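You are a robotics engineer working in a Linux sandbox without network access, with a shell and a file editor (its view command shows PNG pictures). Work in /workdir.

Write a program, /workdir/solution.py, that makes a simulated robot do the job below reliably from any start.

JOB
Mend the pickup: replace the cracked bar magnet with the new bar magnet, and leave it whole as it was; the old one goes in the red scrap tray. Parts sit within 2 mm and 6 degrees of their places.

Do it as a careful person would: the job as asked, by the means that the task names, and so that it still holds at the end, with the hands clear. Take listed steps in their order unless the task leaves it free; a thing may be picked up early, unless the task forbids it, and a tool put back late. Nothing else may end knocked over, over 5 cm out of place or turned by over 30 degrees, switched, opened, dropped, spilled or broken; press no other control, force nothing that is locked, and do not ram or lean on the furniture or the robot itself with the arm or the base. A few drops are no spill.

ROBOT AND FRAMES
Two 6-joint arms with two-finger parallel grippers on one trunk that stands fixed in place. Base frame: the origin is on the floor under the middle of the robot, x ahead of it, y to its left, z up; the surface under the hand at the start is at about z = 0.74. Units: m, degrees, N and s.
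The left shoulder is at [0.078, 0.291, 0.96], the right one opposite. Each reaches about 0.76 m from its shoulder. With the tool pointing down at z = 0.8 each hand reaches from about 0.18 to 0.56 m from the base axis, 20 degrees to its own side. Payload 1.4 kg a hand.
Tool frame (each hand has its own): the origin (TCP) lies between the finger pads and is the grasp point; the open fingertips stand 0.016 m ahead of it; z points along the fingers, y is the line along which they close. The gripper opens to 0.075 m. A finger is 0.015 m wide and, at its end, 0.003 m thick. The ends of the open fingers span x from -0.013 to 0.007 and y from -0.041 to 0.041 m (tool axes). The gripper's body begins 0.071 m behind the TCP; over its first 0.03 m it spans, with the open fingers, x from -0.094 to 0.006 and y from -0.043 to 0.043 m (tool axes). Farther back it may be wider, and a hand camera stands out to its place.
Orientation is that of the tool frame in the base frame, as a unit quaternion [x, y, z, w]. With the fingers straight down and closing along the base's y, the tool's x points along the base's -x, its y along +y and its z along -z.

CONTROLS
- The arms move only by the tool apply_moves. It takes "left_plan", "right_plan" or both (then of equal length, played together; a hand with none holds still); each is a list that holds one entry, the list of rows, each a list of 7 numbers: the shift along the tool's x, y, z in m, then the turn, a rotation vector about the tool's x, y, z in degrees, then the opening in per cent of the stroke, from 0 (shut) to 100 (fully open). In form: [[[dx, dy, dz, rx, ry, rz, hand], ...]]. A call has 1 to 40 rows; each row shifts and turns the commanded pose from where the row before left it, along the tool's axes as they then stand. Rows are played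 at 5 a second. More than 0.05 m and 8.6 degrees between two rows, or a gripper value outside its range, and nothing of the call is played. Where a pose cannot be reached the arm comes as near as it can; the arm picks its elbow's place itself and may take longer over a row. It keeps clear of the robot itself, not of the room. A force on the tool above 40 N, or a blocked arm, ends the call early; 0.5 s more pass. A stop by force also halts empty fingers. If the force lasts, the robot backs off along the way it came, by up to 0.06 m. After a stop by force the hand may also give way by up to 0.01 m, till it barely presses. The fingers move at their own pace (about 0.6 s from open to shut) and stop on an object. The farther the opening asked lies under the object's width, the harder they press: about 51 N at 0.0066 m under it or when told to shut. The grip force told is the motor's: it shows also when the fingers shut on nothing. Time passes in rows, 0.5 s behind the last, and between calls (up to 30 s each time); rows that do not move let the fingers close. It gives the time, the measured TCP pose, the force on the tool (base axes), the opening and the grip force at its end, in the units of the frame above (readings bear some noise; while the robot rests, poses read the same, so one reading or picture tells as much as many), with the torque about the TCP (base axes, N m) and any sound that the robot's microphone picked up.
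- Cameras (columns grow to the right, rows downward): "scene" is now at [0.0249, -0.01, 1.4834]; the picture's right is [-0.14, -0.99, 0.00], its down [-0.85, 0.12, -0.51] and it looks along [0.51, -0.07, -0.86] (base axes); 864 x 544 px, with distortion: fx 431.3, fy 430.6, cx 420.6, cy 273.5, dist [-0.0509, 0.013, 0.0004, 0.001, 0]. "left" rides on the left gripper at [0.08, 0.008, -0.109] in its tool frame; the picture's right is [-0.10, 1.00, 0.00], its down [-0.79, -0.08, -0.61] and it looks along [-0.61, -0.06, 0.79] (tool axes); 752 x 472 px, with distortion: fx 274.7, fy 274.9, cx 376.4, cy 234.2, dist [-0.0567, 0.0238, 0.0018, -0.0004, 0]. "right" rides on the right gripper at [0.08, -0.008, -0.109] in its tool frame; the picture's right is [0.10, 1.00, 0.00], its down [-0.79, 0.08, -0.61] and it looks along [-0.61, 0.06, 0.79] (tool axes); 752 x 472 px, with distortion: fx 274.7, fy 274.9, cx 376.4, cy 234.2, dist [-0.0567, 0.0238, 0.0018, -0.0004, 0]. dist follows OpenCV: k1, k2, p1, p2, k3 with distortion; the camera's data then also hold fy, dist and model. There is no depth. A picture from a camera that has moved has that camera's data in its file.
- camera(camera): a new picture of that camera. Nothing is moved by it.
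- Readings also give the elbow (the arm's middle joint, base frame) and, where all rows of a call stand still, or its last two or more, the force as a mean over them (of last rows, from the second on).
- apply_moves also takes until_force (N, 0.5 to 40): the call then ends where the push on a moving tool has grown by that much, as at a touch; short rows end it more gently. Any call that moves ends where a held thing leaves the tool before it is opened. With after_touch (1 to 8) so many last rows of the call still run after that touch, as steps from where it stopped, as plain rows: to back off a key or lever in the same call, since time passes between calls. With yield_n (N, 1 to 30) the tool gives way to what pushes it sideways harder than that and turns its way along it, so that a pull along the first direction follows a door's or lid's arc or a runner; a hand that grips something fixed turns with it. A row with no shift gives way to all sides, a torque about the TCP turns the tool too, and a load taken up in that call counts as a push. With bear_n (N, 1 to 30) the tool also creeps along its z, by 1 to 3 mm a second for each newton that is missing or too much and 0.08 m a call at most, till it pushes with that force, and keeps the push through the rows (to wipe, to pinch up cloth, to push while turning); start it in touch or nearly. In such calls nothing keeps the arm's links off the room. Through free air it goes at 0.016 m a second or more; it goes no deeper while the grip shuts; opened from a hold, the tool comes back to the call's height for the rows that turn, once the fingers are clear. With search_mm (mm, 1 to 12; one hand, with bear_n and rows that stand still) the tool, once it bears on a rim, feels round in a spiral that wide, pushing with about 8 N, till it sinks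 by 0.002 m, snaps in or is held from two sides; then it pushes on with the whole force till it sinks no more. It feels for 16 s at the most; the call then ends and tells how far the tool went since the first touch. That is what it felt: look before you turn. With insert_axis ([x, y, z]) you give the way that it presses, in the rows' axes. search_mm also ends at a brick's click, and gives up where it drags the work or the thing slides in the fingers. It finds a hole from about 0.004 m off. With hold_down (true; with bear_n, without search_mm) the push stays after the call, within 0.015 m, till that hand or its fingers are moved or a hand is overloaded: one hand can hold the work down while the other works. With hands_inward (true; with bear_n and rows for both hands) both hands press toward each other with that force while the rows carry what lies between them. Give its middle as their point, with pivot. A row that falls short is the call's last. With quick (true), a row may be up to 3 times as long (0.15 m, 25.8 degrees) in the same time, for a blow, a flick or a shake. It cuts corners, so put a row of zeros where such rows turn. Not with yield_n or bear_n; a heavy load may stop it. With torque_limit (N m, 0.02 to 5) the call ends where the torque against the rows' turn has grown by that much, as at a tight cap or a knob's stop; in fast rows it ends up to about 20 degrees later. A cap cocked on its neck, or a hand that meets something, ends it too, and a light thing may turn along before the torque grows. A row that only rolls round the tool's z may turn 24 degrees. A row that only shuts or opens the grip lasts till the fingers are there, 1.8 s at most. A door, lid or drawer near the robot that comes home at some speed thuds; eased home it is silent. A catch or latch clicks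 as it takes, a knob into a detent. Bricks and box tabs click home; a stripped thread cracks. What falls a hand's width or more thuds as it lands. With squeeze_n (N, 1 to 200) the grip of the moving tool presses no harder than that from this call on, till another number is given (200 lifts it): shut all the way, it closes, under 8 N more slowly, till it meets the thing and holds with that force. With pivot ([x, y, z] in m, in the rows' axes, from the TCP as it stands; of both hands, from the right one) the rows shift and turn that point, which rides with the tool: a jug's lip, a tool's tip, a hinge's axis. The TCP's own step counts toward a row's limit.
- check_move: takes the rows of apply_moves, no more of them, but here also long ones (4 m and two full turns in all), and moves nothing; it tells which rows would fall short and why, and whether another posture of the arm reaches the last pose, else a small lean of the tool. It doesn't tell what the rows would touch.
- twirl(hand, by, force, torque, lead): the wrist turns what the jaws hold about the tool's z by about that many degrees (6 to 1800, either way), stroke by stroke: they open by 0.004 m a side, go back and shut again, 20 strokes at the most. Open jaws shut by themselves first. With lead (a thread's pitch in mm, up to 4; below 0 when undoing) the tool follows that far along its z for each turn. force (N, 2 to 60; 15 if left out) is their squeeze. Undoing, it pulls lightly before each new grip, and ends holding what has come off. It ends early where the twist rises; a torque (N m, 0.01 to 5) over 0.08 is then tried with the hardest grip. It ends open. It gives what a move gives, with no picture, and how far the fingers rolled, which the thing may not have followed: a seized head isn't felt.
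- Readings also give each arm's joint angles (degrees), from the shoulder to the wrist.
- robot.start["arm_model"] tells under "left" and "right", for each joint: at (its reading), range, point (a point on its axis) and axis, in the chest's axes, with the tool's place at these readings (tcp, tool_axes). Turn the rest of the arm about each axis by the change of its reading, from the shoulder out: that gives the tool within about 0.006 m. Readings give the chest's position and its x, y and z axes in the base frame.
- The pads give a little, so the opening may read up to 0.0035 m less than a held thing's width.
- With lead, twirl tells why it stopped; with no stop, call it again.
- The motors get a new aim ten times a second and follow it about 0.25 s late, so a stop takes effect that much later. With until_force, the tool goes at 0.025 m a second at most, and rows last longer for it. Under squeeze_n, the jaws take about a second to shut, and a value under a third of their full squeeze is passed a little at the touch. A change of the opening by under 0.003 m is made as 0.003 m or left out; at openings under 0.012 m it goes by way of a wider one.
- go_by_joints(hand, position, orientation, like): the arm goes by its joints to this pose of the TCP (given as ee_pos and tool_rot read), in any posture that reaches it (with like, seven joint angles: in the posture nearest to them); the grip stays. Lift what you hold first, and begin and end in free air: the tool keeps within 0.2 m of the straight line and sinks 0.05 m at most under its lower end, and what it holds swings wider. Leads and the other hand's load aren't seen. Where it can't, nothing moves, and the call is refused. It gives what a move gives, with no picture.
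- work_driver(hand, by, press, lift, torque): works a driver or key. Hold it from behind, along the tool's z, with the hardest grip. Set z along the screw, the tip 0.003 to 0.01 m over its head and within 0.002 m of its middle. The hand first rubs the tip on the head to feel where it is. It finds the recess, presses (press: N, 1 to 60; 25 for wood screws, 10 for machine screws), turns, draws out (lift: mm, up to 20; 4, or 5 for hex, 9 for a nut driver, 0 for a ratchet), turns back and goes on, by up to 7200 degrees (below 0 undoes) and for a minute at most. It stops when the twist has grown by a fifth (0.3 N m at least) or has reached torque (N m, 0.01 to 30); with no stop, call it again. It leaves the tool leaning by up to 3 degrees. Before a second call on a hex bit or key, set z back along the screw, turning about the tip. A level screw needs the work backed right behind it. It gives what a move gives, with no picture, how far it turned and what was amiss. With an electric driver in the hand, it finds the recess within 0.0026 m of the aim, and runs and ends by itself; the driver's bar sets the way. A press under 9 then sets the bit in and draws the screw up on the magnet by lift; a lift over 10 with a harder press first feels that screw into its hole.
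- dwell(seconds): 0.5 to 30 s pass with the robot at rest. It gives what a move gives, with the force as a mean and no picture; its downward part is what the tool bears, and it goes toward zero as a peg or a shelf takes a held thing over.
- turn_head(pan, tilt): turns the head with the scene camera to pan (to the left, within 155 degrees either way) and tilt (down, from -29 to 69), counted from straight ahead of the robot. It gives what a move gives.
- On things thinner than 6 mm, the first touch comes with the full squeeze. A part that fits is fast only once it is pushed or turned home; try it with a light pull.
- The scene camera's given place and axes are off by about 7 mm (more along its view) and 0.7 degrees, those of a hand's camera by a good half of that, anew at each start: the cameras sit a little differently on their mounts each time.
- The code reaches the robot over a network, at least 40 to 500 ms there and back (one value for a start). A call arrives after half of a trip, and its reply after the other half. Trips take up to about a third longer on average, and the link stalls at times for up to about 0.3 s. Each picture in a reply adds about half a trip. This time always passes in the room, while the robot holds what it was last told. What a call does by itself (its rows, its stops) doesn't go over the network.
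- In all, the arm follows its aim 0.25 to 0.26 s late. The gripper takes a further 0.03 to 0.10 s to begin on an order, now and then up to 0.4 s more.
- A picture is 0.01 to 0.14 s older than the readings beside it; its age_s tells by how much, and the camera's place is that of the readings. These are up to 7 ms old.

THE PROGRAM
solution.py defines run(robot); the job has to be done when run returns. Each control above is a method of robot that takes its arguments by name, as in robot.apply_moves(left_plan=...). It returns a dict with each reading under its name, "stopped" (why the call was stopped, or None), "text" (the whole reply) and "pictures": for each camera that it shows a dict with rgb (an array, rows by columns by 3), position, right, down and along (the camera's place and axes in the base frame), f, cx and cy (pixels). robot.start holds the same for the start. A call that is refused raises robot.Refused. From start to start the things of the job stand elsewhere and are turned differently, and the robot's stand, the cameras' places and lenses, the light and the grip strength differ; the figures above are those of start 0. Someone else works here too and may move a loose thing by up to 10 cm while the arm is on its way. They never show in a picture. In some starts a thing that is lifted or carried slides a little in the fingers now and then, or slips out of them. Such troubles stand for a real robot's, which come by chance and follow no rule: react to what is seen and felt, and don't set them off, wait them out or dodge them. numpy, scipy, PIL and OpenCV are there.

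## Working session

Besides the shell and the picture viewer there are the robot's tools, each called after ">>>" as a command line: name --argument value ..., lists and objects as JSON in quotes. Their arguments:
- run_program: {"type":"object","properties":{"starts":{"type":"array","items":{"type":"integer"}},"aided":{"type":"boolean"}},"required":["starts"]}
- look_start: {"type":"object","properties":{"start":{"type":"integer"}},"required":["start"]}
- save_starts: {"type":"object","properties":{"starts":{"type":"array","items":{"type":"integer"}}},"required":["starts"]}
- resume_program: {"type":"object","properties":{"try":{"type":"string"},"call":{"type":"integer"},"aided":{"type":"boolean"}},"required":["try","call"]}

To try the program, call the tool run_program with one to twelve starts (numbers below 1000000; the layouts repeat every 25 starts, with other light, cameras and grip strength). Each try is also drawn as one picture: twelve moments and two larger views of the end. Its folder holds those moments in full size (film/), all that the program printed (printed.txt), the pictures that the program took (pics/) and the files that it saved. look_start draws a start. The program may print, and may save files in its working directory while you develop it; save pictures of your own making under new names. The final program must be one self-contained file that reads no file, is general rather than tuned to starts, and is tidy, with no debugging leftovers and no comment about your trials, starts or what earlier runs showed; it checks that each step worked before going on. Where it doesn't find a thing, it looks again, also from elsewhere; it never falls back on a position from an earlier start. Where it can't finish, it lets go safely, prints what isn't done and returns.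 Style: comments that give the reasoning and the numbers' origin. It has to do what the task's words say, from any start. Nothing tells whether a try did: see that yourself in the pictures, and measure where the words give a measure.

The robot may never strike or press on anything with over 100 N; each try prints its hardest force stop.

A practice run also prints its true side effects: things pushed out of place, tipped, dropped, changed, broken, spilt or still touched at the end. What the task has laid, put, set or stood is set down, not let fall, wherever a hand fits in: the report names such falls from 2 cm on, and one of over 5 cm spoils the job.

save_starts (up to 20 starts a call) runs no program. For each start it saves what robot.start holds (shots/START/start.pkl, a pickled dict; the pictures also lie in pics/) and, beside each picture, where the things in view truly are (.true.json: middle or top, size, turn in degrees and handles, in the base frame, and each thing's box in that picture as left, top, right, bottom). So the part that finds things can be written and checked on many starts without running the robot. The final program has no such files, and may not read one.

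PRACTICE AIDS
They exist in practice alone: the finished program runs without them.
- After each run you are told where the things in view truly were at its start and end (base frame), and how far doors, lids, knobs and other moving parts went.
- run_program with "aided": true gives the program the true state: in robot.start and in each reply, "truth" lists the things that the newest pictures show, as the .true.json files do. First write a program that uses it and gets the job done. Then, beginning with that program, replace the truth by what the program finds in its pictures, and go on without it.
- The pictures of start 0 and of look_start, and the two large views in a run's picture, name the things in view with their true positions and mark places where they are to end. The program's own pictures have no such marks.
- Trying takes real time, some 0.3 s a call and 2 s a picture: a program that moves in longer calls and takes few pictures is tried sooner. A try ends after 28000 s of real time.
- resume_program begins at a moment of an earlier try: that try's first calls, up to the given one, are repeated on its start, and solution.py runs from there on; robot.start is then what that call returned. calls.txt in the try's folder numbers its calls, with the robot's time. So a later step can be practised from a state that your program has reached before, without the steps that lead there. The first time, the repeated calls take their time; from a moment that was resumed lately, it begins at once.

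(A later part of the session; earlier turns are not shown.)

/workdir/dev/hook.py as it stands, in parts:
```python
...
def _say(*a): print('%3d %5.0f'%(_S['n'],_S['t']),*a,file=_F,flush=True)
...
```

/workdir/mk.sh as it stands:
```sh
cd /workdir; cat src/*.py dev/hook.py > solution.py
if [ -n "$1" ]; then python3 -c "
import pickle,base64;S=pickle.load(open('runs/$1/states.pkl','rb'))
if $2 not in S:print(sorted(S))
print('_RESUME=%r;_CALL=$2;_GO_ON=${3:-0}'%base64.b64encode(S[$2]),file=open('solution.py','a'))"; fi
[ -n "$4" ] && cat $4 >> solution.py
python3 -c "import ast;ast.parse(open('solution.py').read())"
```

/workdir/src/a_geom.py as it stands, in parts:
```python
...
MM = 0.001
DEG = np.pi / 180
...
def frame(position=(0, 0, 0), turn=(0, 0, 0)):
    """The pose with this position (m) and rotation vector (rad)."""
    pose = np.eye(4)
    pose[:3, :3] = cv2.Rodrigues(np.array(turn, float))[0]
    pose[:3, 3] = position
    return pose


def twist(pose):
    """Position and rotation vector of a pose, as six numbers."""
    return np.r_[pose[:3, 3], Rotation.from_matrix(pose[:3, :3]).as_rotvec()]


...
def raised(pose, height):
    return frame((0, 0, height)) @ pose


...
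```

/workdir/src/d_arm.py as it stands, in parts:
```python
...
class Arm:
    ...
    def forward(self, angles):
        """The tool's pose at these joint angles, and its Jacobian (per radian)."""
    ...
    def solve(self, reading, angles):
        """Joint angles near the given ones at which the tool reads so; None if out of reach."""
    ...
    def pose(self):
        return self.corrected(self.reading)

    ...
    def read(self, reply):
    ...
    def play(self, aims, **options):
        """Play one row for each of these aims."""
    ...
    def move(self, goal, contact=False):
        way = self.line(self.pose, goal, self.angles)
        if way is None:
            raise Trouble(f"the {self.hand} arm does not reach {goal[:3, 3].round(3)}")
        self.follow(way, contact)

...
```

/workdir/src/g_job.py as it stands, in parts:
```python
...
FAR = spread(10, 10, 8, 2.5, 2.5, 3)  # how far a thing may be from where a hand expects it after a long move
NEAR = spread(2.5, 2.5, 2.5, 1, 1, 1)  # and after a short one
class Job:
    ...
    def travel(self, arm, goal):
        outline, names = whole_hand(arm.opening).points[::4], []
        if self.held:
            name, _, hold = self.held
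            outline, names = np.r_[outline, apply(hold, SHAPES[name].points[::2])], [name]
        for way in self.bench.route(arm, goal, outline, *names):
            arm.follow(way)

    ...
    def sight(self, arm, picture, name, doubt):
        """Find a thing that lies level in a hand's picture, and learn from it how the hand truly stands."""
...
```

View /workdir/start0/pics/000_scene.png

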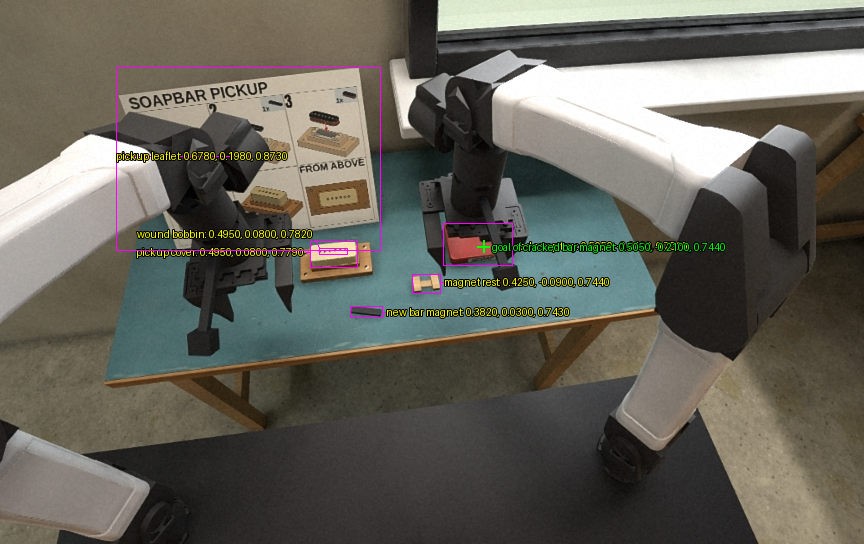

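```bash
cd /workdir; ls runs dev; cat runs/021_start2/log.txt | tail -130; cat dev/t2.py; cat dev/ov.py; cat dev/u.py
```

```text
dev:
a1.py
b1.py
b2.py
b3.py
c1.py
c2.py
c3.pkl
c3.py
c4.py
c5.py
c_pic_old.py
core0.py
d1.py
d10.py
d11.py
d12.py
d13.py
d14.py
d15.py
d16.py
d17.py
d2.py
d3.py
d4.py
d5.py
d6.py
d7.py
d8.py
d9.py
e1.py
e2.py
e3.py
f1.py
hook.py
kin.py
mont.py
ov.py
p1.py
q1.py
q2.py
q3.py
q4.pkl
q4.py
q5.py
t1.py
t2.py
u.py
v0.py

runs:
002_start1
004_start0
005_start0
006_start0
007_start0
008_start0
009_start0
010_start1
010_start11
010_start13
010_start17
010_start19
010_start2
010_start21
010_start22
010_start23
010_start24
010_start7
010_start8
011_start21
011_start23
011_start7
012_start21
013_start22
014_start1
014_start22
014_start7
015_start0
016_start1
016_start2
016_start7
016_start8
017_start2
018_start0
018_start1
018_start2
019_start1
020_start1
021_start0
021_start2
022_start2
023_start2
024_start2
025_start2
026_start2
027_start2
118   232   grip 21.0 -> 21.7
119   234     move    0.0   0.0  26.0 |  -0.0   0.0   0.0  left  -3.3  -0.7  -0.3 |  -0.4   1.2   0.0  F   1.1  -0.1  -0.2
120   234       see magnet  0.70   8.9  -0.3   0.2   0.0   0.0  -0.7
120   234   travel right err  -6.3  -1.2  -7.6  -0.7   3.7   0.1
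121   242 PICK new magnet left lean 10 ends False at 444.0 208.0 740.0   0.0   0.0 -75.7
122   243   grip 21.0 -> 20.5
122   243   travel left err -10.7  10.3  -3.0   2.3   3.7   4.4
124   249       see magnet  0.84  -3.3   1.4   6.2   0.0  -0.0   0.4
125   252     move    6.2   2.2 -20.1 |  -0.6  -1.5  -0.0  left   0.0   1.7   0.2 |  -0.2  -0.1   0.2  F  -0.7   1.5   1.3
126   252       see magnet  0.76  -1.8   1.4  -0.9   0.0  -0.0   0.4
127   254     nudge   0.9   3.8  -4.8 |  -0.2  -0.1   0.6  left  -0.9   1.4  -0.4 |   0.3   0.8   0.4  F   0.4  -1.9   0.8
128   254       see magnet  0.80  -0.4   0.2  -0.3   0.0  -0.0  -0.1
129   254       see magnet  0.79   0.0   0.0   0.0   0.0   0.0  -0.0
130   257     move   -0.7   1.8  -9.6 |   0.3   0.8   0.3  left  -0.7  -0.3  -0.7 |   0.0   0.4  -0.0  F  -1.2  -0.1   1.1
131   257       see magnet  0.77  -0.2  -0.0  -1.1  -0.0   0.0   0.0
132   259     move   -0.8  -0.2 -10.9 |   0.0   0.4   0.0  left   1.2  -0.4   0.2 |  -0.0  -0.1  -0.1  F   0.4   0.9   1.0
133   261     nudge   1.2  -0.4  -3.8 |  -0.0  -0.1  -0.1  left   2.0  -0.6  -1.6 |   0.2   0.2  -0.1  F   1.0  -1.1   5.5
134   263     nudge   2.0  -0.6  -5.6 |   0.2   0.2  -0.1  left   1.9  -0.7  -5.4 |   0.2   0.7  -0.2  F   1.1  -0.7   8.1
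135   265   grip 0.0 -> 11.8
137   267       see magnet  0.69   4.6  -0.0   0.0   0.0   1.7  -0.1
138   270     move    0.0   0.0  20.0 |  -0.0   0.0   0.0  left   2.3  -0.2   2.6 |   0.0  -0.2   0.0  F   0.2  -0.3  -0.9
139   270       SLID  -1.4   0.2   1.3   0.2   1.3  -0.2 0.88
139   270 INSERT
139   270   travel left err -10.7  10.3  -6.9   2.3   3.7   4.4
142   277       see P0      0.80   1.7  -0.7  -4.9   0.0  -0.0  -0.3
143   280     move   -0.3  -3.6 -23.8 |   0.1   0.0  -1.2  left   0.3  -1.5  -1.5 |  -0.1  -0.5   0.1  F   0.1  -1.0   1.2
144   280       see P0      0.79   0.4   0.5  -0.2   0.2  -0.1  -0.1
145   282     nudge   0.6  -1.7  -8.7 |  -0.3  -0.6   0.0  left   2.8   0.0   3.0 |  -0.2  -0.6   0.3  F  -0.9   0.6  -0.1
146   282       SLID  -1.2   0.1  -0.2  -0.0  -1.8   0.1 0.65
146   282       see P0      0.80   0.2  -0.1   0.2   0.1  -0.3   0.0
147   285     nudge   2.5  -1.6   3.5 |   1.3  -0.7   0.2  left  -0.5  -0.3   2.6 |   1.5   0.0   0.1  F  -1.8   0.3   0.0
148   285       SLID  -1.0   0.0   0.1  -0.0  -1.6   0.1 0.63
148   285       see P0      0.77  -0.0  -0.1   0.6   0.1   0.0   0.2
149   287     move   -0.6  -1.8   3.2 |   3.1  -0.1   0.1  left  -0.4   0.5  -2.3 |   0.2  -0.1  -0.0  F  -4.7   2.4  -0.4
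150   287       see P0      0.81  -0.2  -0.7  -0.2  -0.3   0.3  -0.1
151   287       see P0      0.81   0.0  -0.0  -0.0   0.0   0.0   0.0
152   290     nudge  -0.8   0.5  -5.1 |   0.4   0.3  -0.1  left   0.5   0.0   0.4 |   0.3   0.1  -0.0  F   2.0  -1.3   2.0
153   290       see P0      0.81   0.2   0.6  -0.4   0.0   0.1  -0.1
154   292     nudge   1.1  -0.3   0.1 |   0.4   0.1  -0.1  left   1.2  -0.8   0.1 |   0.4   0.1  -0.1  F   1.0   0.0  -0.6
155   292       see P0      0.82  -0.6  -0.2  -0.0  -0.0   0.0  -0.0
156   295     nudge   1.1  -0.2   0.0 |   0.4   0.1  -0.1  left  -0.3   0.1   0.3 |   0.5   0.4  -0.2  F  -3.7   2.1   1.4
157   295       see P0      0.81  -0.2   0.0  -0.0  -0.0  -0.0   0.1
158   297     nudge  -0.2   0.4 -12.7 |   0.4   0.4  -0.0  left  -0.6   1.0  -8.3 |   0.6   1.1   0.1  F   3.1  -1.6   5.0
159   297       SLID   0.1  -0.0   0.8   0.0  -0.4  -0.2 0.55
159   297       see P0      0.81   0.8   0.4  -0.3   0.1   0.0  -0.1
159   297   HEIGHTS   6.0   5.1   4.8   5.8 off   0.4   0.5   5.4   1.0  -1.0  -0.2
160   300     nudge   0.0   0.0   4.7 |   0.0  -0.0  -0.0  left   0.6  -0.2   3.5 |   0.0  -0.0  -0.0  F  -1.5   1.7   0.0
161   300       SLID  -0.5  -0.0   0.3   0.0  -0.3  -0.1 0.56
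161   300       see P0      0.81  -0.2  -0.7   0.7   0.0  -0.1   0.0
162   302     nudge  -0.4  -0.3   2.9 |   1.3   1.0   0.3  left  -0.3  -0.3  -0.5 |   1.2   0.8   0.4  F  -3.4   2.7   0.2
163   302       SLID  -1.7   0.0  -0.6   0.0  -0.6  -0.1 0.60
163   302       see P0      0.80  -0.1  -0.2  -0.2  -0.0   0.0  -0.1
164   304     move   -0.5  -2.2  -0.1 |   1.8   0.8   0.4  left  -0.1  -1.4   4.4 |  -0.0  -0.7   0.1  F  -3.4   1.7   2.6
165   304       see P0      0.81   0.4  -0.0  -1.3  -0.3  -0.1   0.1
166   307     nudge   0.2  -1.7   3.1 |  -0.1  -0.4   0.1  left   0.3  -1.4   2.8 |  -0.4  -0.5  -0.1  F  -3.8   2.9   1.5
167   307       SLID   0.9  -0.0   0.4  -0.0   0.0  -0.1 0.46
167   307       see P0      0.82   0.2  -0.2   0.2  -0.0  -0.0   0.1
168   309     nudge   0.1  -0.7   2.5 |  -0.4  -0.5   0.1  left   0.2  -0.7   2.3 |  -0.5  -0.5   0.1  F  -3.0   3.2   1.4
169   309       see P0      0.81  -0.0  -0.2   0.2  -0.1  -0.0  -0.0
170   312     nudge   0.1  -0.7   2.5 |  -0.5  -0.5   0.0  left   0.3  -0.6   1.9 |  -0.9  -0.4  -0.0  F  -4.0   2.5   0.1
171   312       see P0      0.81   0.0  -0.2   0.3  -0.0  -0.0  -0.0
172   314     nudge   0.0  -0.6   2.2 |  -0.9  -0.4  -0.1  left  -0.1  -0.5   1.9 |  -0.9  -0.4  -0.1  F  -0.5   1.2  -0.3
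173   314       see P0      0.81   0.1   0.1   0.3  -0.0  -0.0  -0.0
174   317     nudge   0.1  -0.6   2.2 |  -0.9  -0.4  -0.1  left   0.2  -0.5   2.1 |  -0.9  -0.4  -0.1  F  -2.0   1.5  -0.4
175   317       see P0      0.81   0.1  -0.1   0.1  -0.0   0.0  -0.0
176   319     nudge   0.1  -0.6   2.2 |  -0.9  -0.4  -0.1  left   1.2  -0.3   1.5 |  -1.2  -0.7  -0.1  F  -2.5   3.1  -1.1
177   319       SLID   3.8   0.1   1.9  -0.0   1.2   0.0 0.60
177   319       see P0      0.83   0.2  -0.2  -0.3  -0.1   0.1   0.1
178   322     move    0.9   3.5  -0.8 |  -2.3  -0.6  -0.0  left   2.9   0.8  -2.5 |  -0.9  -0.8  -0.1  F   4.6  -1.6  -0.2
179   322       SLID  -0.1  -0.1   0.3   0.0   0.5   0.3 0.56
179   322       see P0      0.83  -2.2   2.2   0.9   0.2  -0.2   0.2
180   324     nudge   5.0   3.1  -2.0 |  -1.6  -1.0  -0.2  left   3.8   2.2  -2.4 |  -0.8  -0.6  -0.1  F   3.7  -1.5   0.9
181   324       see P0      0.82  -0.8   0.5   0.1   0.2   0.1  -0.1
182   326     nudge   4.2   2.9  -2.3 |  -0.7  -0.8  -0.2  left  -1.6   1.7  -2.7 |  -0.2   0.3   0.2  F  -1.2  -0.8  -0.6
183   326       see P0      0.81  -0.3  -0.3   0.4   0.1  -0.2   0.1
184   329     nudge  -2.0   2.2  -2.3 |  -0.3   0.3   0.3  left  -0.3   0.7   1.2 |  -0.5  -0.1   0.2  F   4.1  -2.2   1.3
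184   329 TROUBLE the left hand does not settle over its goal
185   330 LAY 450.0 400.0 740.0   0.0   0.0 -75.0
185   330   travel left err -11.1   9.5  -2.9   2.7   3.8   4.4
189   341       SLID  -1.2   0.2  -0.7  -0.1  -4.0  -0.1 0.82
190   344     move   -0.2  -2.3 -13.8 |   3.9   0.8   0.2  left   0.8  -0.5   0.7 |   0.8   0.3  -0.3  F  -0.5  -0.6   2.2
191   346     move    0.8  -0.5  -9.3 |   0.8   0.3  -0.3  left   0.4   0.4  -6.6 |  -0.3  -0.3   0.1  F  -2.4  -0.3   4.3
193   349   grip 21.0 -> 20.9
194   351     move    0.0   0.0  26.0 |   0.0   0.0   0.0  left  -1.3   0.4   1.1 |  -0.2  -0.1   0.2  F  -0.1  -0.1  -0.7
195   351       see magnet  0.77  -0.8   0.2   6.6   0.0   0.0   0.8
196   354     move    0.0   0.0  86.4 |  -0.0   0.0   0.0  left   1.2   0.7  -1.6 |  -0.0   0.0   0.0  F   0.4   0.4  -0.9
196   354   travel left err -11.1   9.5  -9.5   2.7   3.8   4.4
203   375 TROUBLE the head's camera does not find the tray
Traceback (most recent call last):
  File "solution.py", line 1056, in work
    self.transfer(*step)
    ~~~~~~~~~~~~~^^^^^^^
  File "solution.py", line 1150, in g
    return f(J,*a)
  File "solution.py", line 1034, in transfer
    self.insert(goal)
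    ~~~~~~~~~~~^^^^^^
  File "solution.py", line 1150, in g
    return f(J,*a)
  File "solution.py", line 1104, in g
    return f(s,*a,**kw)
  File "solution.py", line 977, in insert
    goal = self.steer(arm, look, entry + 2.5 * MM, 0.7 * MM, 1.8 * MM)
  File "solution.py", line 899, in steer
    raise Trouble(f"the {arm.hand} hand does not settle over its goal")
<run_path>.Trouble: the left hand does not settle over its goal

During handling of the above exception, another exception occurred:

Traceback (most recent call last):
  File "solution.py", line 1171, in run
    try: (_resumed if _RESUME else _run)(_Robot(robot))
         ~~~~~~~~~~~~~~~~~~~~~~~~~~~~~~~^^^^^^^^^^^^^^^
  File "solution.py", line 1065, in run
    Job(robot).work()
    ~~~~~~~~~~~~~~~^^
  File "solution.py", line 1059, in work
    self.recover()
    ~~~~~~~~~~~~^^
  File "solution.py", line 1150, in g
    return f(J,*a)
  File "solution.py", line 1049, in recover
    self.survey()
    ~~~~~~~~~~~^^
  File "solution.py", line 1109, in g
    r=f(s,*a,**kw);_say(show(s,r,*a,**kw));return r
  File "solution.py", line 846, in survey
    raise Trouble("the head's camera does not find the " + ", ".join(missing))
<run_path>.Trouble: the head's camera does not find the tray
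203   375 END cpu 53

def _t(J,seat):
    name,grasp,hold=J.held;arm=grasp.arm;bench=J.bench
    J.travel(arm,raised(seat,.05)@inv(hold));V=lambda x:' '.join('%5.2f'%v for v in x)
    raw=lambda:np.array(arm.reply['left_joint angles'])[arm.used]
    R=arm.forward(arm.aim)[0][:3,:3];rad=np.cross(arm.forward(arm.aim)[1][3:,1],(0,0,1));tan=arm.forward(arm.aim)[1][3:,1]
    for nm,d,n,kick in (('rot',np.r_[0,0,0,tan*.12*DEG],10,0),('rot',np.r_[0,0,0,tan*.12*DEG],10,2),('rad',np.r_[rad*.0004,0,0,0],10,2)):
        q=arm.angles;r=raw();o=[];p=[];P=arm.reading
        for sg in [1]*n+[-1]*n:
            Jc=arm.forward(arm.aim)[1];a=arm.aim+np.linalg.solve(Jc,sg*d)/DEG
            arm.play([a+(0,0,0,0,0,kick),a])
            tau=Jc.T@np.r_[arm.reply['left_wrist_force'],arm.reply['left_moment']]
            p.append([*raw()-r,*tau])
        p=np.array(p);_say(nm,kick,V(np.linalg.solve(Jc,d)/DEG))
        for j in (1,2,3,7,8,9):_say(j,' '.join(('%5.1f' if j<6 else '%5.2f')%v for v in p[:,j]))
Job.insert=_t
# ov.py run cols zoom call[:crop]...
exec(open('/workdir/dev/u.py').read())
def load(run):
    run=glob.glob(f'/workdir/runs/{run}')[0];F=pickle.load(open(run+'/fits.pkl','rb'))
    calls=[int(l.split()[0]) for l in open(run+'/calls.txt') if 'camera' in l]
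    files=[f for f in sorted(glob.glob(run+'/pics/*.png'),key=lambda f:int(os.path.basename(f).split('_')[0])) if '/000_' not in f]
    return F,dict(zip(calls,files))
SH={**{n.split()[-1]:s for n,s in SHAPES.items()},**{f'P{k}':p for k,p in enumerate(PICKUP)}}
def pic_of(f,file):
    p=Picture(loadpic(file),f[5]);p.in_front=[(Shape(x),P,m) for x,P,m in f[6]];return p
if __name__=='__main__':
    F,files=load(sys.argv[1]);ims=[];z=float(sys.argv[3])
    for a in sys.argv[4:]:
        c,*cr=a.split(':');c=int(c);cr=tuple(map(int,cr[0].split(','))) if cr else (235,40,515,320)
        fs=[f for f in F if f[0] and int(f[0].split('_')[0])==c]
        p=Picture(loadpic(files[c]));im=draw(p,[],cr,z,f'{c} '+' '.join('%s %.2f'%(f[1],f[4]) for f in fs))
        for k,f in enumerate(fs):
            p=pic_of(f,files[c]);B=SH[f[1]] if f[7] is None else Shape(f[7]);it=[(B,f[3])]
            L=[p.project(f[3],p.visible_edges(B,f[3])[0])]
            if k==0 and p.in_front and p.size[0]<800:
                B,P,_=p.in_front[0];keep=p.in_front;p.in_front=[];L.append(p.project(P,p.visible_edges(B,P)[0]))
            for j,U in enumerate(L):
                for u in (U-cr[:2]+.5)*z-.5:
                    if np.abs(u).max()<1e4: cv2.circle(im,(int(u[0]*16),int(u[1]*16)),13,(255,255,0) if j else [(255,0,255),(0,255,0),(0,0,255)][k%3],-1,cv2.LINE_AA,4)
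        ims.append(im)
    sheet(ims,int(sys.argv[2]))
import sys,glob,json,pickle,time,os
import numpy as np,cv2
np.set_printoptions(precision=2,suppress=True,linewidth=220,formatter={'float':lambda x:'%6.2f'%x})
for f in sorted(glob.glob('/workdir/src/*.py')): exec(compile(open(f).read(),f,'exec'))
def loadpic(f):
    d=json.load(open(f[:-4]+'.json'));d['rgb']=cv2.imread(f)[:,:,::-1].copy();return d
def draw(pic,items,crop=(215,0,535,280),z=3,txt=''):
    im=cv2.resize(np.clip(pic.rgb[crop[1]:crop[3],crop[0]:crop[2]],0,255).astype(np.uint8),None,fx=z,fy=z,interpolation=cv2.INTER_CUBIC)
    for k,(B,M) in enumerate(items):
        for u in (pic.project(M,pic.visible_edges(B,M)[0])-crop[:2]+.5)*z-.5:
            if np.abs(u).max()<1e4: cv2.circle(im,(int(u[0]*16),int(u[1]*16)),13,[(255,0,255),(0,255,0),(0,0,255),(255,255,0)][k%4],-1,cv2.LINE_AA,4)
    cv2.putText(im,txt,(4,14),0,.5,(255,255,255),1)
    return im
def sheet(ims,cols,f='/workdir/pics/m1.png'):
    h=max(m.shape[0] for m in ims);w=max(m.shape[1] for m in ims);W=np.zeros((h*((len(ims)+cols-1)//cols),w*cols,3),np.uint8)
    for i,m in enumerate(ims):W[i//cols*h:i//cols*h+m.shape[0],i%cols*w:i%cols*w+m.shape[1]]=m
    cv2.imwrite(f,W[:,:,::-1])
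def mmdeg(M): return twist(M)/spread(1,1,1,1,1,1)
S10=[1,2,7,8,11,13,17,19,21,22,23,24]
def toolpose(e):
    M=np.eye(4);M[:3,:3]=e[5];M[:3,3]=e[4];return M
def calibrate(D,keys,groups,reaches,lam=.1,verbose=True):
    """groups: list of dict(pose, expected, doubt, views=[(pic, make(D)->Shape, cachekey)])"""
    x0=np.array([D[k] for k in keys],float);x=x0.copy();nx=len(x);lam=np.array([lam.get(k,.1) if isinstance(lam,dict) else lam for k in keys])
    for r in reaches:
        D={**D,**dict(zip(keys,x))};cache={};H=np.zeros((nx+6*len(groups),)*2);g=np.zeros(len(H));E=[]
        for j,G in enumerate(groups):
            M=G['pose'];s=slice(nx+6*j,nx+6*j+6)
            for p,mk,ck in G['views']:
                if ck not in cache:
                    B=mk(D);dP=[]
                    for k in keys:
                        for h in(-.003,.003):
                            B2=mk({**D,k:D[k]+h})
                            if len(B2.points)==len(B.points):dP.append((B2.points-B.points)/h);break
                        else: dP.append(0*B.points)
                    cache[ck]=B,np.array(dP),{tuple(q):i for i,q in enumerate(B.points)}
                B,dP,ix=cache[ck];P,A=p.visible_edges(B,M)
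                if len(P)<15:continue
                i=[ix[tuple(q)] for q in P];u,n=p.edge_normals(M,P,A);q,w=p.nearest_edges(u,n,r);f=lambda M,X:((p.project(M,X)-q)*n).sum(1);e=f(M,P)
                J=np.array([(f(M,P+.01*dP[a][i])-e)/.01 for a in range(nx)]+[(f(M@frame(d[:3],d[3:]),P)-e)/1e-5 for d in np.eye(6)*1e-5]).T
                W=w/(1+(e/(.3*r))**2);id_=np.r_[np.arange(nx),np.arange(s.start,s.stop)]
                H[np.ix_(id_,id_)]+=J.T@(J*W[:,None]);g[id_]+=J.T@(W*e);E+=list(e[w>.5])
            H[s,s]+=np.diag(G['doubt']**-2);g[s]+=twist(inv(G['expected'])@M)*G['doubt']**-2
        H[:nx,:nx]+=np.diag(lam);g[:nx]+=lam*(x-x0);d=-np.linalg.solve(H,g);x=x+d[:nx]
        for j,G in enumerate(groups):G['pose']=G['pose']@frame(d[nx+6*j:][:3],d[nx+6*j+3:][:3])
    if verbose:print({k:round(float(v),2) for k,v in zip(keys,x)},round(float(np.median(np.abs(E))),3))
    return {**D,**dict(zip(keys,x))}
def truth(s):
    T={}
    for k in (s%25,s%25+25):
        for f in glob.glob(f'/workdir/shots/{k}/pics/*.true.json'):
            for t in json.load(open(f))['things']:
                if 'centre' in t: T[t['name']]=t
    return T
```

```bash
cd /workdir; cat runs/027_start2/log.txt | cut -c1-150; echo; cat runs/026_start2/log.txt | cut -c1-150 | head -40; tail -3 runs/027_start2/calls.txt | cut -c1-600
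```

```text
139     0   travel left err -10.7  10.3  -6.9   2.3   3.7   4.4
161   301 rot 0  0.00  0.21 -0.41  0.32 -0.00  0.00
161   301 1   0.0   0.9   0.9   1.6   1.6   1.6   1.6   2.1   2.2   2.2   2.2   2.2   2.2   2.4   2.4   2.6   2.6   2.5   2.6   2.5
161   301 2   0.0  -2.0  -2.0  -3.2  -3.2  -3.2  -3.3  -4.5  -4.5  -4.5  -4.6  -4.6  -4.6  -4.2  -4.2  -3.1  -3.1  -2.9  -2.8  -2.7
161   301 3   0.0   1.4   1.4   2.3   2.3   2.4   2.4   3.3   3.3   3.3   3.3   3.3   3.3   3.0   3.0   2.7   2.7   2.6   2.2   2.1
161   301 7  0.79 -0.57 -0.21  1.03  0.65  0.62  1.19  0.44  0.58  0.96  1.14  0.51  0.83 -0.13 -0.40  0.20 -0.54  0.73 -0.60  0.31
161   301 8  0.96 -0.66 -0.29  1.42  1.04  1.03  1.45  0.98  1.12  1.30  1.37  1.06  1.08 -0.41 -0.50 -0.59 -0.85  0.74 -0.99 -0.05
161   301 9  0.70 -0.47 -0.23  1.15  0.91  0.94  1.10  0.99  1.08  1.06  1.03  1.05  0.84 -0.45 -0.36 -0.90 -0.73  0.47 -0.85 -0.26
181   322 rot 2  0.00  0.21 -0.41  0.32 -0.00 -0.00
181   322 1   0.1   0.1   0.0  -0.1  -0.2  -0.2  -0.1  -0.1   0.0   0.0   0.2   0.2   0.5   0.5   0.4   0.3   0.1   0.0   0.0  -0.2
181   322 2   0.0   0.0   0.0  -0.2  -0.9  -1.1  -1.5  -1.7  -2.0  -2.2  -2.7  -2.2  -1.2  -0.7  -0.5   0.3   0.4   0.4   0.8   1.3
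181   322 3  -0.1  -0.1  -0.1   0.2   0.6   0.8   1.0   1.4   1.7   1.7   2.1   1.8   1.2   0.7   0.6   0.0  -0.3  -0.3  -0.7  -1.0
181   322 7  0.13 -0.39 -0.33  0.66  0.77  0.60 -0.55  0.62  0.21 -0.13 -1.23  0.46 -0.35 -0.52 -0.29 -0.53  1.00  0.21  0.54  0.52
181   322 8 -0.03 -0.69 -0.88  0.82  0.96  1.05 -0.55  0.43  0.64 -0.27 -1.46  0.31 -0.40 -1.38 -1.08 -0.67  1.26 -0.03  0.37  0.55
181   322 9 -0.13 -0.61 -0.90  0.62  0.71  0.98 -0.34  0.15  0.71 -0.26 -1.07  0.11 -0.30 -1.46 -1.23 -0.50  0.96 -0.18  0.11  0.36
201   344 rad 2 -0.00  0.16 -0.31  0.15  0.00  0.00
201   344 1  -0.1  -0.1  -0.1  -0.2  -0.3  -0.2  -0.2  -0.4  -0.3  -0.5  -0.5  -0.3  -0.3  -0.4  -0.3  -0.4  -0.3  -0.5  -0.5  -0.6
201   344 2   0.1  -0.2  -0.3  -0.4  -1.1  -1.4  -0.6  -1.0  -1.8  -1.9  -2.1  -1.3  -0.9  -0.3   0.0   0.0   0.2   1.1   0.8   0.9
201   344 3  -0.1   0.1   0.0   0.2   0.5   0.6   0.2   0.5   0.8   0.9   1.0   0.7   0.7   0.2  -0.1   0.0  -0.1  -0.6  -0.6  -0.6
201   344 7 -0.22  1.32  0.60 -0.11  0.39 -0.50 -0.88  0.43  0.47 -0.17  0.62  0.77  0.58  0.87 -0.29  0.08 -0.22  0.76  1.25  0.35
201   344 8 -0.78  1.82  0.32 -0.29  0.44 -0.75 -1.05  0.37  0.84 -0.47  0.49  0.98  0.58  0.87 -0.87 -0.78 -1.02  1.14  1.19  0.01
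201   344 9 -0.84  1.43  0.02 -0.31  0.30 -0.63 -0.75  0.19  0.77 -0.48  0.24  0.76  0.37  0.55 -0.92 -1.05 -1.16  0.95  0.69 -0.20
201   344 END cpu 4

139     0   travel left err -10.7  10.3  -6.9   2.3   3.7   4.4
169   304 rad
169   304 1  0.2  0.2  0.4  0.6  0.8  0.9  1.1  1.4  1.4  1.6  2.0  2.2  2.2  2.2  2.2  2.3  2.3  2.3  2.3  2.5  2.5  2.5  2.4  2.2  2.2  1.9  1.6  1.
169   304 2 -0.5 -0.5 -1.0 -1.3 -1.6 -1.9 -2.4 -2.9 -2.9 -3.5 -3.9 -4.4 -4.4 -4.5 -4.5 -4.7 -4.7 -4.7 -4.7 -3.5 -2.8 -1.8 -1.8 -1.4 -1.4 -0.7 -0.1 -0.
169   304 3  0.3  0.3  0.6  0.8  0.9  1.0  1.2  1.5  1.5  1.8  1.9  2.2  2.2  2.2  2.2  2.3  2.3  2.3  2.3  1.7  1.6  1.2  1.2  1.0  1.0  0.6  0.3  0.
169   304 6  0.4  0.5  0.7  1.1  1.6  2.1  2.7  3.1  3.2  4.0  4.4  5.1  5.3  5.3  5.4  5.7  5.7  5.7  5.7  2.8 -0.5 -2.2 -2.3 -2.9 -2.9 -3.7 -4.6 -4.
169   304 7  0.1  0.1  0.4  0.4  0.4  0.5  0.6  0.9  0.9  1.4  0.3  0.4  0.8  0.8  0.8  0.8  0.7  0.7  0.6 -5.9 -9.9 -13.2 -13.2 -12.8 -12.9 -13.8 -13
169   304 8 -0.0 -0.0 -0.0 -0.0 -0.0 -0.0 -0.0 -0.0 -0.0 -0.0 -0.0 -0.0 -0.0 -0.0 -0.1 -0.1 -0.1 -0.1  0.0  0.7  1.3  1.9  1.9  1.9  1.9  1.9  1.9  1.
197   328 rot
197   328 1 -0.1 -0.2 -0.2 -0.2 -0.3 -0.3 -0.2 -0.2 -0.2 -0.2  0.2  0.2  0.2  0.6  0.6  0.6  0.6  0.8  0.9  0.9  0.9  0.8  0.8  0.8  0.8  0.0  0.0  0.
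197   328 2  0.2  0.2  0.1  0.1 -1.5 -1.5 -2.5 -2.4 -2.5 -2.5 -3.3 -3.3 -3.3 -4.2 -4.2 -4.2 -4.3 -4.6 -2.3 -2.3 -2.3 -2.0 -1.9 -1.9 -1.9  0.0  0.0  0.
197   328 3  0.1  0.1  0.1  0.1  1.0  0.9  1.7  1.7  1.7  1.7  2.4  2.4  2.4  3.2  3.2  3.2  3.2  3.3  2.2  2.3  2.3  1.7  1.6  1.6  1.6  0.3  0.3  0.
197   328 6 -0.5 -0.4 -0.3 -0.4  3.2  3.4  4.2  4.4  4.6  4.6  4.4  4.5  4.5  3.8  3.9  3.9  3.9  4.6 -1.3 -1.3 -1.3  0.6  0.1  0.1  0.1 -1.2 -1.3 -1.
197   328 7  0.4  0.5  0.6  0.6  9.1  9.2 12.3 12.5 12.5 12.5 12.5 12.5 12.5 13.2 13.1 13.1 13.1 13.4  2.2  2.1  2.1  2.1  1.1  1.2  1.2 -0.5 -0.5 -0.
197   328 8  0.1  0.1  0.1  0.0 -0.9 -0.9 -0.9 -1.1 -1.1 -1.1 -0.8 -0.8 -0.8 -0.5 -0.5 -0.5 -0.5 -0.6  0.8  0.8  0.8  0.3  0.4  0.4  0.4  0.3  0.3  0.
225   352 z
225   352 1 -0.2 -0.2 -0.4 -0.3 -0.4 -0.4 -0.4 -0.5 -0.5 -0.6 -0.6 -0.6 -0.6 -0.7 -0.6 -0.5 -0.5 -0.6 -0.5 -0.5 -0.5 -0.5 -0.5 -0.5 -0.5 -0.4 -0.4 -0.
225   352 2  0.3  0.3  0.4  0.4  0.2  0.1  0.1 -0.2 -0.5 -1.5 -1.6 -1.6 -1.6 -1.7 -1.9 -1.7 -1.6 -1.6 -1.6 -1.6 -1.5 -1.5 -1.2 -1.0 -0.9 -0.9 -0.1 -0.
225   352 3 -0.2 -0.2 -0.3 -0.2 -0.1  0.0  0.1  0.3  0.5  1.0  1.1  1.2  1.2  1.5  1.6  1.6  1.5  1.6  1.5  1.5  1.3  1.3  1.0  0.8  0.6  0.6  0.1  0.
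225   352 6 -0.2 -0.2 -0.1 -0.4  0.3  0.4  0.3  0.3  0.9  3.8  3.9  3.1  3.2  2.5  3.0  1.9  1.8  1.8  2.2  2.1  2.3  2.2  2.2  2.2  2.7  2.6  1.0  1.
225   352 7  0.1  0.4  1.0  0.7  1.9  2.6  2.9  4.5  6.0 11.7 12.1 12.2 12.3 13.4 13.6 11.9 11.4 11.6 11.6 11.6 11.0 10.9  9.2  8.4  7.9  7.5  3.6  3.
225   352 8 -0.0 -0.2 -0.2 -0.2 -0.4 -0.4 -0.4 -0.4 -0.5 -1.1 -1.1 -1.0 -1.0 -0.9 -1.0 -0.6 -0.6 -0.6 -0.6 -0.6 -0.8 -0.8 -0.6 -0.8 -0.9 -0.7 -0.4 -0.
225   352 END cpu 3
199 342.2 s apply_moves
200 343.3 s apply_moves
201 344.3 s apply_moves
```

```bash
cd /workdir; python3 dev/ov.py 021_start2 3 3 144:290,90,470,270 157:290,90,470,270 159:290,90,470,270; ls runs/021_start2 runs/021_start2/film | head -30
```

```text
runs/021_start2:
calls.txt
film
film.png
fits.pkl
log.txt
pics
printed.txt
solution.py
states.pkl

runs/021_start2/film:
00_0s.png
01_21s.png
02_41s.png
03_66s.png
04_84s.png
05_123s.png
06_152s.png
07_203s.png
08_242s.png
09_304s.png
10_360s.png
11_375s.png
```

View /workdir/pics/m1.png

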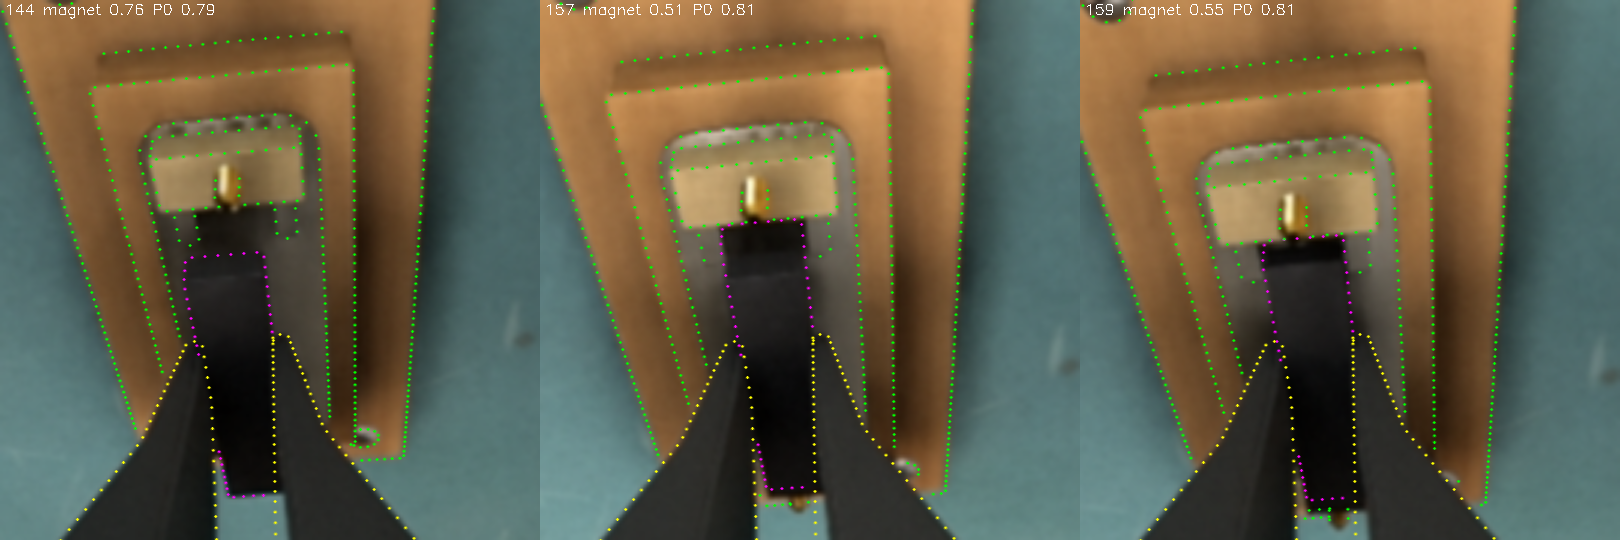

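```bash
cd /workdir; cat > dev/t3.py <<'E'

def _t(J,seat):
    name,grasp,hold=J.held;arm=grasp.arm;bench=J.bench
    J.travel(arm,raised(seat,.05)@inv(hold));V=lambda x:' '.join('%5.2f'%v for v in x)
    def go(a):
        P=arm.forward(a)[0];like=np.zeros(7);like[arm.used]=a
        arm.read(J.robot.go_by_joints(hand=arm.hand,position=P[:3,3].tolist(),orientation=Rotation.from_matrix(P[:3,:3]).as_quat().tolist(),like=like.tolist()));arm.aim=a
    _say('aim-angles',V(arm.aim-arm.angles))
    go(arm.aim);_say('aim-angles',V(arm.aim-arm.angles));_say(arm.reply['text'][:300])
    for nm,d,n in (('rot',np.array([0,.21,-.41,.32,0,0]),8),('elbow',np.array([0,0,-.1,0,0,0]),10),('wrist',np.array([0,0,0,.15,0,0]),10)):
        q=arm.angles;p=[];t=_S['t']
        for sg in [1]*n+[-1]*n:
            go(arm.aim+sg*d);p.append(arm.angles-q)
        p=np.array(p);_say(nm,V(d),'dt',(_S['t']-t)/2/n)
        for j in (1,2,3):_say(j,' '.join('%5.2f'%v for v in p[:,j]))
Job.insert=_t
E
sh mk.sh 021_start2 139 0 dev/t3.py
```

```text
(no output)
```

>>> resume_program --try "021_start2" --call 139

```text
start 2: the program ran to its end; ended at 329 s after 59 calls; force stops 0; side effects: soap magnet is still touched; picture: runs/028_start2/film.png
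truly, at the start (base frame, m): new bar magnet middle [0.452, 0.205, 0.743], turned -75.0 degrees; wound bobbin middle [0.545, 0.13, 0.782], turned -90.0 degrees; pickup cover middle [0.545, 0.13, 0.779], turned -90.0 degrees; red scrap tray top [0.555, -0.16, 0.744], turned -90.0 degrees; magnet rest middle [0.475, -0.04, 0.744], turned -90.0 degrees; red scrap tray middle [0.555, -0.16, 0.752], turned -90.0 degrees
truly, at the end (base frame, m): new bar magnet middle [0.541, 0.13, 0.815], turned -89.0 degrees; wound bobbin middle [0.415, 0.312, 0.746], turned -89.0 degrees; pickup cover middle [0.496, 0.291, 0.751], turned -90.0 degrees; cracked bar magnet middle [0.558, -0.161, 0.747], turned 0.0 degrees; red scrap tray top [0.555, -0.16, 0.744], turned -90.0 degrees; magnet rest middle [0.475, -0.04, 0.744], turned -90.0 degrees; pickup leaflet middle [0.72, 0.269, 0.873], turned -83.0 degrees; red scrap tray middle [0.555, -0.16, 0.752], turned -90.0 degrees
```

```bash
cd /workdir; cat $(ls -d runs/* | tail -1)/log.txt | cut -c1-170
```

```text
139     0   travel left err -10.7  10.3  -6.9   2.3   3.7   4.4
141   280 aim-angles  0.20  1.36 -1.59  1.09 -0.25 -0.50
142   281 aim-angles  0.23  1.21 -1.62  1.24 -0.23 -0.39
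142   281 t: 281.1
left_ee_pos: [0.5478, 0.1283, 0.8411]
left_tool_rot: [0.725, 0.675, -0.077, 0.113]
left_wrist_force: [-2.7, 1.5, -0.2]
left_moment: [0.02, -0.06, 0.03]
left_opening: 0.0118
left_finger_force: 15.5
left_joint angles: [19.5, 58.5, 0.0, 47.9, 66.1, 76.2, -73.6]
left_elbow: [0.2911, 0.2178, 1.0
158   295 rot  0.00  0.21 -0.41  0.32  0.00  0.00 dt 0.8624999999999972
158   295 1  0.01  0.76  0.71  0.75  1.81  1.68  1.83  1.57  1.61  1.61  1.80  1.76  1.77  1.93  1.94  1.94
158   295 2 -0.04 -1.63 -1.60 -1.67 -3.74 -3.55 -3.80 -3.31 -3.41 -3.41 -3.85 -3.69 -3.71 -2.21 -2.26 -2.26
158   295 3  0.03  1.17  1.15  1.18  2.63  2.37  3.06  2.65  2.71  2.71  2.96  2.84  2.85  1.97  2.00  2.00
178   312 elbow  0.00  0.00 -0.10  0.00  0.00  0.00 dt 0.8600000000000023
178   312 1  0.23  0.16  0.10  0.09  0.05 -0.03 -0.01 -0.10 -0.01 -0.19 -0.19 -0.11 -0.08 -0.09 -0.15 -0.04  0.11  0.07 -0.07 -0.08
178   312 2 -0.08  0.06  0.16  0.09  0.18 -0.82 -0.73 -0.66 -0.79 -0.46 -0.46 -0.63 -0.07  0.64  0.55  0.42  0.56  0.41  0.95  1.02
178   312 3 -0.16 -0.22 -0.28 -0.28 -0.34 -0.18 -0.13 -0.37 -0.23 -0.47 -0.47 -0.38 -0.61 -0.96 -0.83 -0.72 -0.66 -0.58 -0.89 -0.93
198   329 wrist  0.00  0.00  0.00  0.15  0.00  0.00 dt 0.8599999999999994
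198   329 1 -0.01  0.03 -0.08 -0.02 -0.01 -0.11 -0.10 -0.38 -0.23 -0.07 -0.15 -0.16 -0.22  0.06  0.02 -0.23 -0.20 -0.30 -0.10 -0.08
198   329 2  0.02 -0.42 -0.32 -0.24 -0.19  0.02  0.64  0.86  0.50  0.25  0.44  0.42 -0.29 -1.09 -0.97 -0.45 -0.51 -0.76 -0.78 -0.48
198   329 3 -0.01  0.72  0.56  0.70  0.63  0.51  0.64  0.73  0.93  1.03  1.07  1.04  1.26  1.36  1.28  1.00  1.05  0.97  0.86  0.05
198   329 END cpu 4
```

```bash
cd /workdir; cat > dev/t4.py <<'E'

def _t(J,seat):
    name,grasp,hold=J.held;arm=grasp.arm;bench=J.bench
    J.travel(arm,raised(seat,.04)@inv(hold));V=lambda x:' '.join('%5.2f'%v for v in x)
    _S['quiet']=1
    def look(d=NEAR):
        p=arm.look();p.in_front.append((grasp.shape,arm.pose@hold,MM));J.sight(arm,p,'pickup',d)
    look(FAR);arm.move(raised(seat,.025)@inv(hold));look()
    C=arm.forward(arm.aim)[0];Jc=arm.forward(arm.aim)[1];tan=Jc[3:,1];rad=np.cross(tan,(0,0,1));B=np.array([rad,tan,(0,0,1)])
    for b in B:_say('joints per mm',V(np.linalg.solve(Jc,np.r_[b*MM,0,0,0])/DEG))
    def path(pts,n):
        aims=[];a=arm.aim;p0=arm.forward(a)[0][:3,3]
        for p,k in zip(pts,n):
            p=C[:3,3]+np.array(p)@B*MM
            for s in np.arange(1,k+1)/k:
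                a=arm.solve(frame(p0+(p-p0)*s-C[:3,3])@C,a);aims.append(a)
            p0=p
        arm.play(aims)
    rng=np.random.default_rng(1)
    for nm,pts,n in (('A',[(0,0,15),(0,0,0),(0,0,0)],(3,5,2)),('B',[(-8,4,15),(0,0,15),(0,0,0),(0,0,0)],(3,3,5,2)),('C',[(8,4,15),(0,0,15),(0,0,0),(0,0,0)],(3,3,5,2)),('D',[(0,4,25),(0,0,20),(0,0,0),(0,0,0)],(3,2,4,2))):
        R=[]
        for k in range(7):
            s=np.r_[rng.uniform(-1.5,1.5,2),0];path([np.add(p,s) for p in pts],n);look()
            R.append(np.r_[B@(arm.reading-C)[:3,3]/MM-s,B@(arm.pose-C)[:3,3]/MM-s,twist(arm.pose@inv(C))[3:]@B.T/DEG,arm.aim-arm.angles])
        R=np.array(R);_say(nm,'mean',V(R.mean(0)));_say(nm,'std ',V(R[1:].std(0)))
        for j in (3,4,5):_say('   ',V(R[:,j]-R[:,j].mean()))
Job.insert=_t
E
sh mk.sh 021_start2 139 0 dev/t4.py
```

```text
(no output)
```

>>> resume_program --try "021_start2" --call 139

```text
start 2: the program ran to its end; ended at 379 s after 61 calls; force stops 0; side effects: soap magnet is still touched; picture: runs/029_start2/film.png
truly, at the start (base frame, m): new bar magnet middle [0.452, 0.205, 0.743], turned -75.0 degrees; wound bobbin middle [0.545, 0.13, 0.782], turned -90.0 degrees; pickup cover middle [0.545, 0.13, 0.779], turned -90.0 degrees; red scrap tray top [0.555, -0.16, 0.744], turned -90.0 degrees; magnet rest middle [0.475, -0.04, 0.744], turned -90.0 degrees; red scrap tray middle [0.555, -0.16, 0.752], turned -90.0 degrees
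truly, at the end (base frame, m): new bar magnet middle [0.543, 0.129, 0.789], turned -91.0 degrees; wound bobbin middle [0.415, 0.312, 0.746], turned -89.0 degrees; pickup cover middle [0.496, 0.291, 0.751], turned -90.0 degrees; cracked bar magnet middle [0.558, -0.161, 0.747], turned 0.0 degrees; red scrap tray top [0.555, -0.16, 0.744], turned -90.0 degrees; magnet rest middle [0.475, -0.04, 0.744], turned -90.0 degrees; pickup leaflet middle [0.72, 0.269, 0.873], turned -83.0 degrees; red scrap tray middle [0.555, -0.16, 0.752], turned -90.0 degrees
```

```bash
cd /workdir; cat $(ls -d runs/* | tail -1)/log.txt | cut -c1-170
```

```text
139     0   travel left err -10.7  10.3  -6.9   2.3   3.7   4.4
143   283     move   -0.8  -3.9 -20.1 |   0.0  -0.2  -1.1  left   1.6  -0.6  -0.1 |  -0.1  -0.4  -0.2  F   1.2  -0.8   0.7
144   283 joints per mm -0.00  0.35 -0.67  0.32  0.00 -0.00
144   283 joints per mm -0.11  0.01 -0.02  0.04 -0.01 -0.12
144   283 joints per mm  0.00 -0.05 -0.13  0.18  0.00 -0.00
158   305 A mean  0.35  2.44  6.21 -13.49  9.99  4.33  1.00  4.11  5.39  0.26  0.79 -0.12 -0.18 -0.05 -0.49
158   305 A std   0.65  0.55  1.73  0.58  0.88  1.78  0.03  0.13  0.09  0.06  0.18  0.19  0.12  0.03  0.08
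158   305     -0.89 -0.57  0.22  1.21 -0.35 -0.06  0.43
158   305     -0.56 -0.62  0.80  0.73  1.24 -0.41 -1.18
158   305      0.90 -2.10  0.83  2.96 -1.87  0.51 -1.23
172   330 B mean  2.18  2.46  9.71 -11.63  9.59  7.88  1.01  3.65  4.87  0.26  0.97  0.31 -0.42 -0.03 -0.03
172   330 B std   0.52  0.39  0.75  0.56  0.82  0.68  0.03  0.07  0.07  0.04  0.15  0.30  0.15  0.03  0.06
172   330     -0.09 -0.41 -1.04  0.35  0.50  0.49  0.20
172   330      0.27  0.34  0.66  0.47 -1.53 -0.78  0.57
172   330      0.66 -0.28 -1.26  0.72  0.12 -0.55  0.60
186   356 C mean -1.94  2.76 -6.32 -15.99  9.25 -8.88  1.19  5.55  4.70  0.29 -1.06  0.64 -0.52 -0.06  0.08
186   356 C std   1.13  0.48  1.81  1.13  0.97  1.96  0.08  0.26  0.03  0.06  0.16  0.27  0.09  0.05  0.12
186   356     -0.60  1.38  0.21 -1.72  1.37 -0.94  0.29
186   356     -1.14  1.28 -0.65 -0.91  0.35  1.61 -0.53
186   356     -1.46  2.45 -1.42 -1.51  2.62 -2.06  1.38
200   379 D mean  0.85  4.18 -0.06 -13.06 10.38 -2.44  1.18  4.93  4.65  0.43 -0.77  1.49 -1.07 -0.07  0.27
200   379 D std   1.32  0.38  2.62  1.38  0.91  2.70  0.04  0.28  0.02  0.04  0.22  0.32  0.15  0.02  0.09
200   379     -1.21 -1.82  0.09 -0.19  2.74 -0.42  0.82
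200   379      0.06 -0.59 -0.65 -0.34 -0.26 -0.21  1.99
200   379     -3.48 -1.75 -0.86 -0.91  6.30 -0.41  1.11
200   379 END cpu 10
```

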